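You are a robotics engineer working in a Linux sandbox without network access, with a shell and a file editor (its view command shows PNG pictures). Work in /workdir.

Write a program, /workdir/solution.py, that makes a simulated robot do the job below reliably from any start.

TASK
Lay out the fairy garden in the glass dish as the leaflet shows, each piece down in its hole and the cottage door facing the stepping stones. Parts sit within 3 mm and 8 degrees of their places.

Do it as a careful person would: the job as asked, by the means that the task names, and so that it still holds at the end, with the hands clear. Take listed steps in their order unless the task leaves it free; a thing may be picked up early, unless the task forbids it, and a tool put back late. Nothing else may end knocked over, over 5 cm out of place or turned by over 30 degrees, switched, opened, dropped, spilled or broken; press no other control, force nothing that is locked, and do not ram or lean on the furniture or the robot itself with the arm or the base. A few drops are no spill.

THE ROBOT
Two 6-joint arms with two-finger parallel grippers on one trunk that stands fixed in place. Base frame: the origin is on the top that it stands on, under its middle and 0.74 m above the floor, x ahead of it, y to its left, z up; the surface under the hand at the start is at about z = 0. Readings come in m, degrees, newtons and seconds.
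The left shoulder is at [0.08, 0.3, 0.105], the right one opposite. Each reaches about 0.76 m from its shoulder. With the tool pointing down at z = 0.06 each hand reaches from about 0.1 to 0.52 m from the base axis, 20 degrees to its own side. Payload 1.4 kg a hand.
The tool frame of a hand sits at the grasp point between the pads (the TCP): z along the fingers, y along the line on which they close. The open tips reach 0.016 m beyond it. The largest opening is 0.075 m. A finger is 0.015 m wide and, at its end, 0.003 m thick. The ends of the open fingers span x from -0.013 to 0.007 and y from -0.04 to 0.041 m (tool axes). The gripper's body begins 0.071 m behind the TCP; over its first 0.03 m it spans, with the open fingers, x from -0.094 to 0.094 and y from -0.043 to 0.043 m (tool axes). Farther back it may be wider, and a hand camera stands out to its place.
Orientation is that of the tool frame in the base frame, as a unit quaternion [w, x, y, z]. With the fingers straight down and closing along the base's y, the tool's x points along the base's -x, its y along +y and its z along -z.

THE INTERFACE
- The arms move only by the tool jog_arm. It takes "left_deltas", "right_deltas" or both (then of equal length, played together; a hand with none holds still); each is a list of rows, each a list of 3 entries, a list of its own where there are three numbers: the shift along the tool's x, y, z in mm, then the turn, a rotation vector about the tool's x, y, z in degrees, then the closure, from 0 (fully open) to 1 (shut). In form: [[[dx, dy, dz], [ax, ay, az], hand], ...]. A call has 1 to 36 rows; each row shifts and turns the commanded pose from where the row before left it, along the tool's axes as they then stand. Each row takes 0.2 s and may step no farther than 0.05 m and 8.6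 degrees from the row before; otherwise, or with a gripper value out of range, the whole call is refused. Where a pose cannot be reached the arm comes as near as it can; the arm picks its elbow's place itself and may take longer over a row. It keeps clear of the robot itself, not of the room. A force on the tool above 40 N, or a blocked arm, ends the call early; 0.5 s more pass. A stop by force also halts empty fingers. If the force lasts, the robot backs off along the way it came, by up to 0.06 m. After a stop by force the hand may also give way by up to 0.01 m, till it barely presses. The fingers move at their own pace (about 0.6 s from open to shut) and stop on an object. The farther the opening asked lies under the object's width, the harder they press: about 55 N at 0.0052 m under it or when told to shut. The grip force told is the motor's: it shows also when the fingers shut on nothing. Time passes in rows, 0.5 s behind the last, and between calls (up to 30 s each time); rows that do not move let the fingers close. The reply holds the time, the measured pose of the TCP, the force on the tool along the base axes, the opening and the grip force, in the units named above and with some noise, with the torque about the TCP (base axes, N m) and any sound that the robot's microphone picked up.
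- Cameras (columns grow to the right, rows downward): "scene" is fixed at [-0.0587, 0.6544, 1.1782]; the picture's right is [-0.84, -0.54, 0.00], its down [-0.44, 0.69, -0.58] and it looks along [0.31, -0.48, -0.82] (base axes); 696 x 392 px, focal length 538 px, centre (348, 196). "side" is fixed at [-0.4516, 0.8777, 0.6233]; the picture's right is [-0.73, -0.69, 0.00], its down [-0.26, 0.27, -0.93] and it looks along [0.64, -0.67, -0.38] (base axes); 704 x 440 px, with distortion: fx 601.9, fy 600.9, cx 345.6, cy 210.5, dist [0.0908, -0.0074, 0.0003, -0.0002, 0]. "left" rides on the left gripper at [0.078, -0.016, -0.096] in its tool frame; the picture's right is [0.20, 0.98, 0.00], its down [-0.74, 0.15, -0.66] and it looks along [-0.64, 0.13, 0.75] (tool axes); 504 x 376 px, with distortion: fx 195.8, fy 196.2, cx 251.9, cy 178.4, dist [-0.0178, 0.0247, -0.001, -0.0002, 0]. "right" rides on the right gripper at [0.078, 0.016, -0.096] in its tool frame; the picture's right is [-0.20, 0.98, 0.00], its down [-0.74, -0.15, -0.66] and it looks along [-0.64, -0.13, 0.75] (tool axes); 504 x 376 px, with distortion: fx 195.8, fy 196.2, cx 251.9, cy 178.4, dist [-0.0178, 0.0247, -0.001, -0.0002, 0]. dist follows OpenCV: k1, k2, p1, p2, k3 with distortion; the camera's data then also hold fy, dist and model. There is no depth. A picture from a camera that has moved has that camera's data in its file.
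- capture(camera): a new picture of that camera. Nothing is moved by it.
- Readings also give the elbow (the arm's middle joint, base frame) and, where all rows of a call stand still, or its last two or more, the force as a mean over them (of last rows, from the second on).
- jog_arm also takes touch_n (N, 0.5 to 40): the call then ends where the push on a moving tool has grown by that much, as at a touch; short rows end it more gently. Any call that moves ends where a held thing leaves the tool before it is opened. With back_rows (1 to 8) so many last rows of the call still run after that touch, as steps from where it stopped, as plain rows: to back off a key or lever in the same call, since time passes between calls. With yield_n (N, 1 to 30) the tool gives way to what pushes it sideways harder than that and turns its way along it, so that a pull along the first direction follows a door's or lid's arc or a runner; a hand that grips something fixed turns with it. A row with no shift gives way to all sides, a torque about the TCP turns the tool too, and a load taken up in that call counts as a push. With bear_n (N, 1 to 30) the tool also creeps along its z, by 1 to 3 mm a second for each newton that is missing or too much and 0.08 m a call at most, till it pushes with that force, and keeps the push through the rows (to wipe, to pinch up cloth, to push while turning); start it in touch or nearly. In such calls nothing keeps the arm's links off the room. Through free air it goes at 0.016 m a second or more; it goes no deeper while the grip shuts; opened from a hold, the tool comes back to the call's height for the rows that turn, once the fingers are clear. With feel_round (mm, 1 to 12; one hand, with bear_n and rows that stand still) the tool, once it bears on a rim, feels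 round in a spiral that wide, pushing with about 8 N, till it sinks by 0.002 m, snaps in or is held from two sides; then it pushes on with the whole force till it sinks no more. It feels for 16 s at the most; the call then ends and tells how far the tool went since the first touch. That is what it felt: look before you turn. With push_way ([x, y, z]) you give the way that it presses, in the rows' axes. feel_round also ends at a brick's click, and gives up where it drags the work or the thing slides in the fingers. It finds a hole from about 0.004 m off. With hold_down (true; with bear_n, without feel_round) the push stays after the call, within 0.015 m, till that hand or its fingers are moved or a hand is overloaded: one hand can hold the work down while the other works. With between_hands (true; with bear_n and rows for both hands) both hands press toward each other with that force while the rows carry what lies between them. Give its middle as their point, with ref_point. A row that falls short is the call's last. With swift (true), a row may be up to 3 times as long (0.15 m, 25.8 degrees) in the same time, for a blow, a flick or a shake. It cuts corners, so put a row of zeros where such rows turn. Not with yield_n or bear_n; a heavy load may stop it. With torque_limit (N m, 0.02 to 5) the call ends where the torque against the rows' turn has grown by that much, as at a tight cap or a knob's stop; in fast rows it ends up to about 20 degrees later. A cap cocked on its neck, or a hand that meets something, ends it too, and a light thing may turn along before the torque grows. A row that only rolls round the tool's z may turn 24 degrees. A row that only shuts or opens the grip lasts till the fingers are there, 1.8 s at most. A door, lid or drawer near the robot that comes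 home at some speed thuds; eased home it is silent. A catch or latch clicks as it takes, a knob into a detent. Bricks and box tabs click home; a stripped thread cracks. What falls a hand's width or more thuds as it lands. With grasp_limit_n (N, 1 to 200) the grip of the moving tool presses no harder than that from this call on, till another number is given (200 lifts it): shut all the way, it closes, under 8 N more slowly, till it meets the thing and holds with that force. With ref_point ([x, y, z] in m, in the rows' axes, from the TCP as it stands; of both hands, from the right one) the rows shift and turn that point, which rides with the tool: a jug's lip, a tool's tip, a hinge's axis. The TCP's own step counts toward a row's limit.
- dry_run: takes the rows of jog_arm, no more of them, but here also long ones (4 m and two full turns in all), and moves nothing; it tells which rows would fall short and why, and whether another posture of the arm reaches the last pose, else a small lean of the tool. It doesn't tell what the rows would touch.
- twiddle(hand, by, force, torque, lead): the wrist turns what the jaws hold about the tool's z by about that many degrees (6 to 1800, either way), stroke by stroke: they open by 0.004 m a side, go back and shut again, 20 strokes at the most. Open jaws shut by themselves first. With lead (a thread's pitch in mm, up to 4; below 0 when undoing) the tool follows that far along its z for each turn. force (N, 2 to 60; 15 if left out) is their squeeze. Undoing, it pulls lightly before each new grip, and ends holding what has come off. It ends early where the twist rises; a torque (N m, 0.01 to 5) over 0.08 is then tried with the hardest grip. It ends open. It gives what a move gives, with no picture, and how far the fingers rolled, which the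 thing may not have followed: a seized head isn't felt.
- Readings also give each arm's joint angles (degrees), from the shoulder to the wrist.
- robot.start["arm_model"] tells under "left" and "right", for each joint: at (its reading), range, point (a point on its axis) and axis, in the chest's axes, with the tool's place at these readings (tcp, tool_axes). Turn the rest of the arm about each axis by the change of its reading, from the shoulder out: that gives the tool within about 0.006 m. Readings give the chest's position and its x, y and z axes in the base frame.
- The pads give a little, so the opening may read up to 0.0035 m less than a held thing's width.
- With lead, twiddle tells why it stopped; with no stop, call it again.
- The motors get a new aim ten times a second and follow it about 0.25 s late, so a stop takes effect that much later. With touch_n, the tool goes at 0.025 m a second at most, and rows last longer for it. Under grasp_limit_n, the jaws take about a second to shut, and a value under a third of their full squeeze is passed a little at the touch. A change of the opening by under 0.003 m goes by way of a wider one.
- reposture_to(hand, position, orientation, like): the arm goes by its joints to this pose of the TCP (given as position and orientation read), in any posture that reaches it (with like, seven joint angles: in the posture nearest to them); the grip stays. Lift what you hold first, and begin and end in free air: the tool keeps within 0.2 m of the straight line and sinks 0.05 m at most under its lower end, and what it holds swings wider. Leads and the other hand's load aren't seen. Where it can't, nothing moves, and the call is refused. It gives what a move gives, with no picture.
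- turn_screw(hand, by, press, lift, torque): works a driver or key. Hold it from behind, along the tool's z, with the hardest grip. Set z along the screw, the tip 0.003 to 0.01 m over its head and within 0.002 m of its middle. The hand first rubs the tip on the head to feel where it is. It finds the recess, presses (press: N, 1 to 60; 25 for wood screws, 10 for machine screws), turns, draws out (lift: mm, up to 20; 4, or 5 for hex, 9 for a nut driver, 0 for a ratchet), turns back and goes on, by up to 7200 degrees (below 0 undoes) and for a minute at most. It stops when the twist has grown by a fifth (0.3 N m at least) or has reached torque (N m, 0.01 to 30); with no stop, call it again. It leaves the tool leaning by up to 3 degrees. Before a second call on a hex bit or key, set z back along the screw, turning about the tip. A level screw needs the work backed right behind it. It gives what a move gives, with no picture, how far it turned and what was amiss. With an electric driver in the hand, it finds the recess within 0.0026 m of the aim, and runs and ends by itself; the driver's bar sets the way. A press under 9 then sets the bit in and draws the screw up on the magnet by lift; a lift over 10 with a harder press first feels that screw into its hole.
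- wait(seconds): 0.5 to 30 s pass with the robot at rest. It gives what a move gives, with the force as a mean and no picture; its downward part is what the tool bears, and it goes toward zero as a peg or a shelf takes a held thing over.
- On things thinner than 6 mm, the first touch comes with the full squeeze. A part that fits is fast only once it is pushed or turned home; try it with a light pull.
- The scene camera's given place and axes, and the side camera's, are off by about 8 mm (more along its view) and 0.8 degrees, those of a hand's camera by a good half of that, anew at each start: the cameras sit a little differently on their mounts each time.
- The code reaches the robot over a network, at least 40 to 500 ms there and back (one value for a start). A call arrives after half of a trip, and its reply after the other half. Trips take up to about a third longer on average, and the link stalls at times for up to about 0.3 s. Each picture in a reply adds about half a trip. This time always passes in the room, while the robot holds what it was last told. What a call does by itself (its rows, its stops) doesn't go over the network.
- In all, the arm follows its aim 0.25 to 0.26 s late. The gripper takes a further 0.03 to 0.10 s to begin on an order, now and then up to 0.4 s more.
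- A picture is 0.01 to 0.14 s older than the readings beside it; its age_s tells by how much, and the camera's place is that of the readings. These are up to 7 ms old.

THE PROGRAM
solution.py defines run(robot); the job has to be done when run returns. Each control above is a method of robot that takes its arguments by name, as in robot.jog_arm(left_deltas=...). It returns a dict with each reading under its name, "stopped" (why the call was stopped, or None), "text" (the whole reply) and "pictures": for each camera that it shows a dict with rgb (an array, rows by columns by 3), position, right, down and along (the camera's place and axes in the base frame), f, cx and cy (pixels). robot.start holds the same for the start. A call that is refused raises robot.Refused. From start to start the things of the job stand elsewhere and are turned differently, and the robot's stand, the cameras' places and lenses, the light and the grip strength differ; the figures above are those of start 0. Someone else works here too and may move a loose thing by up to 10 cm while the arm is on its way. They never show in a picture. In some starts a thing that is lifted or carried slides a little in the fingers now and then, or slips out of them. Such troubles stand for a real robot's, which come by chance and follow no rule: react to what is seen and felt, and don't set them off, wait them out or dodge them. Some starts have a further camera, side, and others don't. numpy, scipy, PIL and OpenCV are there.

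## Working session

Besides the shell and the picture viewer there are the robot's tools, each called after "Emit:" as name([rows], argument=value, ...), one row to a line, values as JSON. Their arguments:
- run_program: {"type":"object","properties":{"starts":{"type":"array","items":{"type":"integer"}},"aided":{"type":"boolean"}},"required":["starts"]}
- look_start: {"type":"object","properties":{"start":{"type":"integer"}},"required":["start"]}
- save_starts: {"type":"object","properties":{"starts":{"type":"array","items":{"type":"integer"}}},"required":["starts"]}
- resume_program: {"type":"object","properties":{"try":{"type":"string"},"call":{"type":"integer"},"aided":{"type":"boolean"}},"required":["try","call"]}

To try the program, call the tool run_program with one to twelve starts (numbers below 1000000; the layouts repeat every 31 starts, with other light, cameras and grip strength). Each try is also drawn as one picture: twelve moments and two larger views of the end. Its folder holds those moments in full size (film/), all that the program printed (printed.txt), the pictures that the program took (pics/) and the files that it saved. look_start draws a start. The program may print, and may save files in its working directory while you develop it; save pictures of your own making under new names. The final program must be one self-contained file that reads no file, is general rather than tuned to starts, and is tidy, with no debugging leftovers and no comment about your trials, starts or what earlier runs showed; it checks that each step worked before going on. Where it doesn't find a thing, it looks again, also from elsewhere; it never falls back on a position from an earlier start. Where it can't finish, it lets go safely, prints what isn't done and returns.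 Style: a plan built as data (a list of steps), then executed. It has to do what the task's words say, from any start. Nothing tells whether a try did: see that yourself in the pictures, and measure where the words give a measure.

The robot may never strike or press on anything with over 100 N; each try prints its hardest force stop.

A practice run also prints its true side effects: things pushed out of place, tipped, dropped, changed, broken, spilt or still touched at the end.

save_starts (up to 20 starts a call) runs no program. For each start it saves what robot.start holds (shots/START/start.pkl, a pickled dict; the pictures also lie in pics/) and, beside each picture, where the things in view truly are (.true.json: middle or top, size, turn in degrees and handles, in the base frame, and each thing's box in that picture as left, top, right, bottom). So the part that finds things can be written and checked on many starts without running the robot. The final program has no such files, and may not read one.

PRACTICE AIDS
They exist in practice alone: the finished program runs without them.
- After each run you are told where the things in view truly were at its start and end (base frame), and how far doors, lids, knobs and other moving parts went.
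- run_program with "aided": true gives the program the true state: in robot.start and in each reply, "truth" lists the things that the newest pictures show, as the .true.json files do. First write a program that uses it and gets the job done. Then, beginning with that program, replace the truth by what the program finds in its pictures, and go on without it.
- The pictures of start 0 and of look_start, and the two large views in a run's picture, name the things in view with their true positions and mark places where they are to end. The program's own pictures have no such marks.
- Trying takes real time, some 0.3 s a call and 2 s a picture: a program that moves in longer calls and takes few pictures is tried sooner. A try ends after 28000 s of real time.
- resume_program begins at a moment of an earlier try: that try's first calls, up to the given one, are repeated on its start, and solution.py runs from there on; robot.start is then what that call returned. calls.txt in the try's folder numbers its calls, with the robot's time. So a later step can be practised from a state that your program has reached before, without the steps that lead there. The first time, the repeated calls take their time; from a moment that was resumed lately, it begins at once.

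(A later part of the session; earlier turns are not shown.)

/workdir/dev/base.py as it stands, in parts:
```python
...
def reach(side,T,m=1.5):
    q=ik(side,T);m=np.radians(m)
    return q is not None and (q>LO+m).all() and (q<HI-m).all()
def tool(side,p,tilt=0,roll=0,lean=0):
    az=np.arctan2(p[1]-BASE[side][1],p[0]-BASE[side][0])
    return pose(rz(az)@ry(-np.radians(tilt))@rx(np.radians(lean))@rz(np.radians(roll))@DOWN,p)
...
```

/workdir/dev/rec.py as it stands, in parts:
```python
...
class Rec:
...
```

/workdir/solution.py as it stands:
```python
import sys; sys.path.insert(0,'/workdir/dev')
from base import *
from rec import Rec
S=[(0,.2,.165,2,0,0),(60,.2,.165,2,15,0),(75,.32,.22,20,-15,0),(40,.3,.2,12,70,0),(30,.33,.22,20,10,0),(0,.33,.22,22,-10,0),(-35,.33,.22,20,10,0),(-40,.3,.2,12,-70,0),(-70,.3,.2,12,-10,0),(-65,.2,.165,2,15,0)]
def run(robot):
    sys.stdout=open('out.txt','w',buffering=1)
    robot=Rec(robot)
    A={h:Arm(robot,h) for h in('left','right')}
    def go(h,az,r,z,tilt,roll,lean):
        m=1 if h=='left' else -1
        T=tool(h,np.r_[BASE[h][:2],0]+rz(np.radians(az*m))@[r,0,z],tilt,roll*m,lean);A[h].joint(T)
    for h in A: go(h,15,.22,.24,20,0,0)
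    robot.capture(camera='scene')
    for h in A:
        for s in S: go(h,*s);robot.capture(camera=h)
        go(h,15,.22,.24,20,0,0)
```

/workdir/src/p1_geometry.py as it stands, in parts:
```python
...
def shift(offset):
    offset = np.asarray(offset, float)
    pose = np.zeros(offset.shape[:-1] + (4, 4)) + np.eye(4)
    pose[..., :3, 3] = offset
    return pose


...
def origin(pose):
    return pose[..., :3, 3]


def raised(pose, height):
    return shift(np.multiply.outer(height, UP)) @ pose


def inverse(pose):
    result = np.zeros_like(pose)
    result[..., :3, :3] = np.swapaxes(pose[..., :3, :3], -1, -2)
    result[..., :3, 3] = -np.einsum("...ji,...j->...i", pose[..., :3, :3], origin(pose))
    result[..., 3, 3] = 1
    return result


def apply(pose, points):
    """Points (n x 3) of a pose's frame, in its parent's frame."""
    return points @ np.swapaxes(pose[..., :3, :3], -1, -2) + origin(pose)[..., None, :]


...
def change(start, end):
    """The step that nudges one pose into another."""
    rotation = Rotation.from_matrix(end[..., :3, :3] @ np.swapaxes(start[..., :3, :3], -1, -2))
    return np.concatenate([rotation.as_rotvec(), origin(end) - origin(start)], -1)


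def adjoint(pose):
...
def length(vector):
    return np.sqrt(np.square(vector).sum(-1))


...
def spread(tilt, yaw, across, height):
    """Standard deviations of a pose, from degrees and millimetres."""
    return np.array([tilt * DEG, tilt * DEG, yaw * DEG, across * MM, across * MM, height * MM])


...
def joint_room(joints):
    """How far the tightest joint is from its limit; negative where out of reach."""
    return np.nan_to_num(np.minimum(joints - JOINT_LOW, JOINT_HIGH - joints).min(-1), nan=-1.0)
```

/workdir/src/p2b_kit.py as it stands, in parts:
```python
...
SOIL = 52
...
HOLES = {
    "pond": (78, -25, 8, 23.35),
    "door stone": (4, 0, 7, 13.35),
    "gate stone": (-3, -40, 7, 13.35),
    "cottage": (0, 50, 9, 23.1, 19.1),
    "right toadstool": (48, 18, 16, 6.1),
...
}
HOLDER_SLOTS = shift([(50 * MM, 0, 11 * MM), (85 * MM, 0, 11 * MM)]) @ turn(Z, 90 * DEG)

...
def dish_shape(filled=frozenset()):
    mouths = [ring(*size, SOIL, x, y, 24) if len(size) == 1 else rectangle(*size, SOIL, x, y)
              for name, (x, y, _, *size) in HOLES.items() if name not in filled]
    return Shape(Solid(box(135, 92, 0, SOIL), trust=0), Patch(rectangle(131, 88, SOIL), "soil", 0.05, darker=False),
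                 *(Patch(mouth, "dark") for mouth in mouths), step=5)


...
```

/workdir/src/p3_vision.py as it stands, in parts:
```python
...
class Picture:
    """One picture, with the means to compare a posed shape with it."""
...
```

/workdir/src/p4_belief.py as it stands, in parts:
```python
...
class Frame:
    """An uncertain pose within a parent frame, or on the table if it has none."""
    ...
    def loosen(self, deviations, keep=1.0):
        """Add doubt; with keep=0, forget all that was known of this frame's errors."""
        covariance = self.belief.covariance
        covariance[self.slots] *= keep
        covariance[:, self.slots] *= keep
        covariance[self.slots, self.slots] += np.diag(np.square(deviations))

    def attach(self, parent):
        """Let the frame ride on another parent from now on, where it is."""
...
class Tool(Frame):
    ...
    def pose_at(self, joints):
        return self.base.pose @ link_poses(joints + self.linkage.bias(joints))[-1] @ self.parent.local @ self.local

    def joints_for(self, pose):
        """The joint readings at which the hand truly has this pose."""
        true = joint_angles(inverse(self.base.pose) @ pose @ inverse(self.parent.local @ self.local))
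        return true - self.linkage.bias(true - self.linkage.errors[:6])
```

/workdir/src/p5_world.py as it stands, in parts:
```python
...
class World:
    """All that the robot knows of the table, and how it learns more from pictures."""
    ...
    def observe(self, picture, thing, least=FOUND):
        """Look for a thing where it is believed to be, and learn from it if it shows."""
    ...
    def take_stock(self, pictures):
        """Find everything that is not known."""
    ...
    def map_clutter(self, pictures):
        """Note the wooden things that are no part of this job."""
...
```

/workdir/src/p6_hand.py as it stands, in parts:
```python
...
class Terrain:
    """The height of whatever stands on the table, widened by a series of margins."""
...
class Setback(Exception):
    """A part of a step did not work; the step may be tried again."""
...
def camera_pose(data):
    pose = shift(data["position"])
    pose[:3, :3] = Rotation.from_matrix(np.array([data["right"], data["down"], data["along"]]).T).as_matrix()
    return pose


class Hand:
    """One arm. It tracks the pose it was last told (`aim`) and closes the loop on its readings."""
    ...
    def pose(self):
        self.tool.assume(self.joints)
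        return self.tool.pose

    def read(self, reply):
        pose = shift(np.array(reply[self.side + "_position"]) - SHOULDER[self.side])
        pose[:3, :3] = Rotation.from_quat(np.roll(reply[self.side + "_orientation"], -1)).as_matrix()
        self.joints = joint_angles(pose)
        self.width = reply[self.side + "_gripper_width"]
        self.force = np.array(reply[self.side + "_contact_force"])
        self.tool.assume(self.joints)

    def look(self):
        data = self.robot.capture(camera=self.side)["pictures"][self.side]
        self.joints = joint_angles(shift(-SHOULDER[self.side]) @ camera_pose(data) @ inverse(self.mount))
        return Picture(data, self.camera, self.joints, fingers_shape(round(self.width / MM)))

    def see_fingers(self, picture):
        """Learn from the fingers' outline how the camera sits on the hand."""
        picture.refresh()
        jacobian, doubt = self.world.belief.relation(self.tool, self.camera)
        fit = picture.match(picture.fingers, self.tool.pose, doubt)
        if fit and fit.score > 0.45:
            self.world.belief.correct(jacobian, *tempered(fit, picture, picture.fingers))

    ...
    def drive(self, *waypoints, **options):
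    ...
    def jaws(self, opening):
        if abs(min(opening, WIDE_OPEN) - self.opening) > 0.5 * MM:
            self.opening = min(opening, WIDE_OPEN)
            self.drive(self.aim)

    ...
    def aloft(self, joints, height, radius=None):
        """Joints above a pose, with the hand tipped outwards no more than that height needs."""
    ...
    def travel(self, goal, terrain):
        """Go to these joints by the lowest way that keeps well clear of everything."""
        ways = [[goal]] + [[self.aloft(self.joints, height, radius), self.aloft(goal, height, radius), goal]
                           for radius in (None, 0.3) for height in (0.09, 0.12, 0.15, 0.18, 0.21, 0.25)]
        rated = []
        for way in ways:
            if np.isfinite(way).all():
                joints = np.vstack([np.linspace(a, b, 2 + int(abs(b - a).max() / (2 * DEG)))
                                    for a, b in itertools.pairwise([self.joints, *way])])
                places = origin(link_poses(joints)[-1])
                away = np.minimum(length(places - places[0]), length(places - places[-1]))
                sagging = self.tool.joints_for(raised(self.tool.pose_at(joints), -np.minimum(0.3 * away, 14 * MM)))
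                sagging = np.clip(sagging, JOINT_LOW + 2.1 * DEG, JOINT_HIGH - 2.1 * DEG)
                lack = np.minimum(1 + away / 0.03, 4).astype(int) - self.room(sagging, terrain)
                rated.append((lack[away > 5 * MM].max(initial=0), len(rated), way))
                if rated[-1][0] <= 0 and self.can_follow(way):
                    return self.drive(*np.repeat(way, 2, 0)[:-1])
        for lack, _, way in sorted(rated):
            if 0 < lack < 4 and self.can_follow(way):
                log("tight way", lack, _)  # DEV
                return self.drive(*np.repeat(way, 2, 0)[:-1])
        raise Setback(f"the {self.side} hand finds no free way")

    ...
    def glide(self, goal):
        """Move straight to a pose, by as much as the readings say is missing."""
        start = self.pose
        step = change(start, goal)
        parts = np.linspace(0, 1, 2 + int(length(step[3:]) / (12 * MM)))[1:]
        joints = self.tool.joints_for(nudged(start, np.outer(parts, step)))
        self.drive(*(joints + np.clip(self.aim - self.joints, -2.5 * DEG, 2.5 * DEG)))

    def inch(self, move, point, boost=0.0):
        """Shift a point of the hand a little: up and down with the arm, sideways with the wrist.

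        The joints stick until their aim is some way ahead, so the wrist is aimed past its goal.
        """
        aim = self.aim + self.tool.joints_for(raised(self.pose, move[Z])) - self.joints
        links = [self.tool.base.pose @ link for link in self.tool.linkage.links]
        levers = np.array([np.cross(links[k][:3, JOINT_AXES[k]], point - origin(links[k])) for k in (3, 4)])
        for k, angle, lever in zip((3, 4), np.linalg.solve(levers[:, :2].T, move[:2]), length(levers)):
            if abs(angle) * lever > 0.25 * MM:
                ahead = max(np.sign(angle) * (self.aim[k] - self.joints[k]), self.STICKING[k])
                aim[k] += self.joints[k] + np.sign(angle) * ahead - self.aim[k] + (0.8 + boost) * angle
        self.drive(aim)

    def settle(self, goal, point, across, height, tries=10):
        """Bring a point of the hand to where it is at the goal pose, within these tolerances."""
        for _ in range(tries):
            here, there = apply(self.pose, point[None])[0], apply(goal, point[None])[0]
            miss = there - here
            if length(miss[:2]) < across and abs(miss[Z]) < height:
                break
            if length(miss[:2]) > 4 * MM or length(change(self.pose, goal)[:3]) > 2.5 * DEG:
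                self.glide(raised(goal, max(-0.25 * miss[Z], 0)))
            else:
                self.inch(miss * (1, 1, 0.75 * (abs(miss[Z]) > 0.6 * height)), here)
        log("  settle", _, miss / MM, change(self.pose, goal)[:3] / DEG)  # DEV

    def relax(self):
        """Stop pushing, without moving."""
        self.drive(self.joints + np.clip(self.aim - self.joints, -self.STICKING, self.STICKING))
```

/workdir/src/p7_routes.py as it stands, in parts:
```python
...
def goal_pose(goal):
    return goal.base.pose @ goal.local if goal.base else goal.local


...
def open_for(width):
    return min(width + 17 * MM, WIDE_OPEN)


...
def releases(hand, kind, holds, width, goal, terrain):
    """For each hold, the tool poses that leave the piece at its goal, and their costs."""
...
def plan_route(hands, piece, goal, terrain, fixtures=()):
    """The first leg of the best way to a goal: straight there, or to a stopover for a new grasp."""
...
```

```bash
cd /workdir/src; python - <<'E'
s=open('p6_hand.py').read()
a=s.index("    def inch(");b=s.index("    def settle(")
s=s[:a]+'''    def inch(self, move, point, yaw=0.0, gain=0.8):
        """Shift a point of the hand a little: up and down with the arm, sideways with the wrist.

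        The joints stick until their aim is some way ahead, so the wrist is aimed past its goal.
        """
        aim = self.aim + self.tool.joints_for(raised(self.pose, move[Z])) - self.joints
        twists = (adjoint(shift(-point)) @ self.tool.linkage.twists())[:, 3:6]
        if yaw:
            angles = np.linalg.solve(twists[2:5], np.r_[yaw, move[:2]])
        else:
            angles = np.linalg.solve(twists[3:5, :2], move[:2])
        for k, angle in enumerate(angles, 3):
            if abs(angle) > 0.07 * DEG:
                ahead = max(np.sign(angle) * (self.aim[k] - self.joints[k]), self.STICKING[k])
                aim[k] += self.joints[k] + np.sign(angle) * ahead - self.aim[k] + gain * angle
        self.drive(aim)

'''+s[b:]
s=s.replace('''        ways = [[goal]] + [[self.aloft(self.joints, height, radius), self.aloft(goal, height, radius), goal]
                           for radius in (None, 0.3) for height in (0.09, 0.12, 0.15, 0.18, 0.21, 0.25)]
''','''        start, end = origin(self.pose), origin(self.tool.pose_at(goal))
        ways = [[goal]] if min(start[Z], end[Z]) > 0.115 or length((end - start)[:2]) < 0.03 else []
        ways += [[self.aloft(self.joints, height, radius), self.aloft(goal, height, radius), goal]
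                 for radius in (None, 0.3) for height in (0.13, 0.155, 0.18, 0.21, 0.25)]
''')
open('p6_hand.py','w').write(s)
E
cat > p8_gardener.py <<'E'
# --------------------------------------------------------------------------------- skills

# Stances (swing, radius, height, tilt, roll) high above everything, from which a hand sees its side.
SURVEY = ((0, 0.2, 0.165, 2, 0), (60, 0.2, 0.165, 2, 15), (75, 0.32, 0.21, 17, -15), (40, 0.3, 0.2, 12, 70),
          (30, 0.33, 0.21, 17, 10), (0, 0.33, 0.2, 15, -10), (-35, 0.33, 0.21, 17, 10), (-40, 0.3, 0.2, 12, -70),
          (-70, 0.3, 0.2, 12, -10), (-65, 0.2, 0.165, 2, 15))
PARKED = (25, 0.22, 0.24, 20, 0)


class Gardener:
    def __init__(self, robot, plan):
        self.robot = robot
        self.world = World([step.piece for step in plan])
        self.hands = [Hand(robot, self.world, side) for side in SHOULDER]
        self.cameras = {name: Frame(self.world.belief, None, camera_pose(data), spread(0.5, 0.5, 7, 7))
                        for name, data in robot.start["pictures"].items() if name not in SHOULDER}

    def terrain(self, without=None):
        return Terrain(self.world, without)

    def overview(self):
        return [Picture(self.robot.capture(camera=name)["pictures"][name], camera) for name, camera in self.cameras.items()]

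    def first_look(self):
        for hand in self.hands:
            hand.drive(hand.aloft(hand.joints, 0.17), hand.stance(*PARKED))
        pictures = self.overview()
        for hand in self.hands:
            for stance in SURVEY:
                hand.drive(*[hand.stance(*stance)] * 2)
                pictures.append(hand.look())
                hand.see_fingers(pictures[-1])
            hand.drive(hand.stance(*PARKED))
        self.world.take_stock(pictures)
        self.world.map_clutter(pictures)

    def clear_way(self, hand):
        for other in self.hands:
            parked = other.stance(*PARKED)
            if other is not hand and abs(other.aim - parked).max() > DEG:
                other.travel(parked, self.terrain())

    @staticmethod
    def above(hand, pose, heights):
        """Joints straight above a pose, at the first of the heights that is within reach."""
        options = hand.tool.joints_for(raised(pose, np.array(heights)))
        return options[np.argmax(np.minimum(joint_room(options), 3 * DEG))]

    def sight(self, hand, piece, across):
        """Look at a loose piece, which may have been shifted by about that many millimetres."""
        tilt = 0 if piece.tilt < 2 * DEG else across
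        piece.loosen(spread(tilt, across if piece.kind.yaws else tilt, across, 0))
        before = piece.pose  # DEV
        score = self.world.observe(hand.look(), piece)
        log("  sight", piece.name, score, change(before, piece.pose) / spread(1, 1, 1, 1), versus(piece))  # DEV
        return score is not None and score >= FOUND

    def fetch(self, piece, route):
        hand, hold = route.hand, inverse(piece.pose) @ route.pose
        self.clear_way(hand)
        hand.jaws(open_for(route.width))
        hand.travel(self.above(hand, route.pose, (0.065, 0.05, 0.04, 0.03)), self.terrain())
        if not self.sight(hand, piece, 3):
            raise Setback(f"the {piece.name} is not where it was")
        hand.settle(raised(piece.pose @ hold, 26 * MM), PAD, 2 * MM, 4 * MM)
        if not self.sight(hand, piece, 1):
            raise Setback(f"the {piece.name} is not where it was")
        hand.settle(raised(piece.pose @ hold, 14 * MM), PAD, 1.5 * MM, 4 * MM)
        hand.settle(piece.pose @ hold, PAD, 0.8 * MM, 1 * MM, 14)
        hand.jaws(0)
        log("  width", hand.width / MM)  # DEV
        self.sight(hand, piece, 1.5)
        piece.attach(hand.tool)
        hand.load = piece
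        log("  held", change(inverse(hold), piece.local) / spread(1, 1, 1, 1))  # DEV
        hand.glide(raised(hand.pose, 28 * MM))

    def watch(self, hand, piece, goal):
        """Look at a held piece and at what it is to go into."""
        picture = hand.look()
        before = piece.local  # DEV
        scores = [self.world.observe(picture, thing) for thing in (goal.base, piece) if thing]
        log("  watch", np.array(scores, float), change(before, piece.local) / spread(1, 1, 1, 1), versus(piece, goal.base))  # DEV

    def deliver(self, hand, piece, goal):
        terrain = self.terrain(piece)
        poses, costs = releases(hand, piece.kind, inverse(piece.local)[None], hand.width, goal, terrain)
        goal = goal._replace(local=goal.local @ inverse(goal_pose(goal)) @ poses[costs.argmin(), 0] @ piece.local)

        def target(height):
            return raised(goal_pose(goal), goal.depth + height) @ inverse(piece.local)

        hand.travel(self.above(hand, target(0), (0.03, 0.022, 0.016, 0.012)), terrain)
        piece.loosen(np.array([1 * DEG, 2 * DEG, 1 * DEG * bool(piece.kind.yaws), 0.3 * MM, 0.3 * MM, 0.3 * MM]))
        self.watch(hand, piece, goal)
        hand.settle(target(6 * MM), origin(piece.local), 1.5 * MM, 2 * MM)
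        self.watch(hand, piece, goal)
        pressed = 0.0
        for _ in range(50):
            miss = change(hand.pose @ piece.local, goal_pose(goal))
            height, off = -miss[5] - goal.depth, length(miss[3:5])
            yaw = miss[Z] * (bool(piece.kind.yaws) and abs(miss[Z]) > 0.5 * DEG)
            tips = apply(hand.pose, TIPS)[:, Z].min() - goal_pose(goal)[Z, 3] - goal.depth
            log("   ", miss / spread(1, 1, 1, 1), "h %.1f tips %.1f pressed %.1f" % (height / MM, tips / MM, pressed / MM), hand.force, (hand.aim - hand.joints) / DEG)  # DEV
            if pressed > 14 * MM or (height < -goal.depth + 2 * MM or tips < 1 * MM) and pressed > 4 * MM:
                break
            if height < -1.5 * MM:
                move, yaw = np.array([0, 0, -2 * MM]), 0
            else:
                down = np.clip(0.5 * height, 1 * MM, 3 * MM) * (off < 0.6 * MM + 0.2 * max(height, 0))
                move = np.r_[miss[3:5], -down]
            level = hand.pose[Z, 3]
            hand.inch(move, origin(piece.pose), yaw, 0.8 if pressed < 2 * MM else 1.5)
            pressed = max(pressed + hand.pose[Z, 3] - level - move[Z], 0)
            if pressed > 3 * MM and _ % 3 == 0 and height > -1.5 * MM:
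                self.watch(hand, piece, goal)
        hand.relax()
        hand.jaws(hand.width + 10 * MM)
        hand.load = None
        piece.put(goal.local, spread(1, 1.5 * bool(piece.kind.yaws), 0.8, 1.5), goal.base)
        piece.seat = goal.name
        self.world.dish.shape = dish_shape(frozenset(other.seat for other in self.world.pieces))
        hand.glide(hand.tool.pose_at(self.above(hand, hand.pose, (0.04, 0.03, 0.022, 0.016))))
        log("  placed", self.world.observe(hand.look(), piece), change(goal.local, piece.local) / spread(1, 1, 1, 1), versus(piece, goal.base))  # DEV

    def goal_of(self, step):
        if step.seat in HOLES:
            x, y, depth = HOLES[step.seat][:3]
            return Goal(step.seat, self.world.dish, shift(np.array([x, y, SOIL - depth]) * MM), depth * MM)
        name, height, depth = MOUNTS[step.seat]
        base = next(piece for piece in self.world.pieces if piece.name == name)
        return Goal(step.seat, base, shift(height * MM * UP), depth * MM)

    def do(self, step):
        goal = self.goal_of(step)
        piece = next(piece for piece in self.world.pieces if piece.name == step.piece and not piece.seat)
        for _ in range(3):
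            route = plan_route(self.hands, piece, goal, self.terrain(piece))
            log("ROUTE", step, route.hand.side, "cost %.1f tilt %.0f" % (route.cost, np.arccos(-route.pose[2, 2] * .99999) / DEG), route.goal.name, route.hand.tool.joints_for(route.pose) / DEG)  # DEV
            self.fetch(piece, route)
            self.deliver(route.hand, piece, route.goal)
            if piece.seat:
                return
E
cat > p9_plan.py <<'E'
# ----------------------------------------------------------------------------------- plan

Step = namedtuple("Step", "piece seat")
PLAN = [
    Step("pond", "pond"),
    Step("stone", "door stone"),
    Step("stone", "gate stone"),
    Step("cottage", "cottage"),
    Step("roof", "cottage top"),
    Step("chimney", "roof peg"),
    Step("yellow toadstool", "right toadstool"),
    Step("red toadstool", "left toadstool"),
    Step("red toadstool", "front toadstool"),
    Step("fern", "left fern"),
    Step("fern", "right fern"),
    Step("moss", "moss"),
    Step("fence", "left fence"),
    Step("fence", "right fence"),
]


def run(robot):
    gardener = Gardener(robot, PLAN)
    gardener.first_look()
    for step in PLAN:
        try:
            gardener.do(step)
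        except Setback as setback:
            print(setback)
E
python - <<'E'
s=open('p2b_kit.py').read()
s=s.replace('HOLDER_SLOTS =','''# Seats on other pieces: that piece, the height of the seat on it, and its depth.
MOUNTS = {"cottage top": ("cottage", 33.1, 9), "roof peg": ("roof", 30, 11)}
HOLDER_SLOTS =''')
open('p2b_kit.py','w').write(s)
E
cat > ../dev/devtail.py <<'E'
import sys,time,traceback;sys.path.insert(0,'/workdir/dev')
np.set_printoptions(precision=1,suppress=True,linewidth=200,floatmode='fixed')
cv2.setNumThreads(1)
_R=[None]
_TN={'pond':'toy pond','stone':'stepping stone','cottage':'toy cottage','roof':'cottage roof','chimney':'chimney pot','fern':'button fern','moss':'moss plug','fence':'picket fence','dish':'planting dish','holder':'ornament holder'}
def log(*a): print(getattr(_R[0],'n',''),*[f'{x:.2f}' if isinstance(x,float) else x for x in a])
def versus(th,base=None):
    tr=getattr(_R[0],'__dict__',{}).get('truth') or []
    def true(t):
        c=[u for u in tr if u['name']==_TN.get(t.name,t.name)]
        return min(c,key=lambda u:length(t.centre-u['centre'])) if c else None
    u=true(th);b=true(base) if base else None
    if not u: return ''
    e=th.centre-u['centre']-((base.centre-b['centre'])*(1,1,0) if b else 0)
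    return f"| err {e/MM} tilt {th.tilt/DEG:.0f}/{u['tilt']} foot {u['foot_top_z'][0]}"
_run=run
def run(robot):
    from rec import Rec
    so=sys.stdout;sys.stdout=open('out.txt','w',buffering=1);_R[0]=Rec(robot);t=time.time()
    import shutil;shutil.copy('/workdir/tmp/built.py','used.py')
    try: _run(_R[0])
    except Exception: traceback.print_exc(file=sys.stdout);print('CRASH',file=so)
    print('real',round(time.time()-t),'cpu',round(time.process_time()));sys.stdout=so
E
cat > ../dev/build.py <<'E'
import glob,sys
s='\n\n'.join(open(f).read() for f in sorted(glob.glob('/workdir/src/p*.py')))
dev=s+'\n\n'+open('/workdir/dev/devtail.py').read()
open('/workdir/tmp/built.py','w').write(dev)
if 'only' not in sys.argv: open('/workdir/solution.py','w').write(''.join(l for l in s.splitlines(True) if '# DEV' not in l) if 'final' in sys.argv else dev)
E
cd ..; python dev/build.py; python -c "import solution"
```

```text
(no output)
```

Emit:
run_program(starts=[3], aided=true)

```text
start 3: the program ran to its end; ended at 678 s after 728 calls; force stops 0; side effects: none; picture: runs/011_start3/film.png
truly, at the start (base frame, m): planting dish middle [0.281, -0.006, 0.028], turned -83.0 degrees; stepping stone middle [0.433, 0.028, 0.008], turned 109.0 degrees; stepping stone middle [0.497, 0.37, 0.008], turned 116.0 degrees; toy pond middle [0.454, 0.275, 0.008], turned -31.0 degrees; moss plug middle [0.155, 0.318, 0.018], turned -53.0 degrees; toy cottage middle [0.298, -0.304, 0.021], turned 180.0 degrees; button fern middle [0.347, 0.222, 0.041], turned -125.0 degrees; button fern middle [0.253, 0.394, 0.041], turned -24.0 degrees; red toadstool middle [0.452, -0.063, 0.023], turned 110.0 degrees; red toadstool middle [0.268, -0.24, 0.023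], turned 176.0 degrees; yellow toadstool middle [0.47, -0.409, 0.023], turned -132.0 degrees; picket fence middle [0.405, -0.33, 0.03], turned 0.0 degrees; picket fence middle [0.405, -0.365, 0.03], turned 0.0 degrees; cottage roof middle [0.2, -0.421, 0.021], turned 89.0 degrees; chimney pot middle [0.304, -0.192, 0.01], turned 34.0 degrees; ornament holder middle [0.405, -0.28, 0.01], turned -90.0 degrees
truly, at the end (base frame, m): planting dish middle [0.281, -0.006, 0.028], turned -83.0 degrees; stepping stone middle [0.28, -0.009, 0.055], turned -8.0 degrees; stepping stone middle [0.242, -0.008, 0.052], turned 153.0 degrees; toy pond middle [0.265, -0.086, 0.052], turned 160.0 degrees; moss plug middle [0.243, 0.087, 0.058], turned 155.0 degrees; toy cottage middle [0.331, 0.001, 0.067], turned -83.0 degrees; button fern middle [0.321, 0.095, 0.075], turned -72.0 degrees; button fern middle [0.343, -0.094, 0.075], turned -108.0 degrees; red toadstool middle [0.24, 0.036, 0.059], turned 176.0 degrees; red toadstool middle [0.29, 0.044, 0.059], turned -54.0 degrees; yellow toadstool middle [0.304, -0.052, 0.059], turned 93.0 degrees; picket fence middle [0.199, 0.046, 0.059], turned 97.0 degrees; picket fence middle [0.214, -0.072, 0.059], turned 97.0 degrees; cottage roof middle [0.33, 0.008, 0.1], turned 97.0 degrees; chimney pot middle [0.328, -0.002, 0.118], turned 22.0 degrees; ornament holder middle [0.405, -0.285, 0.01], turned -91.0 degrees
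```

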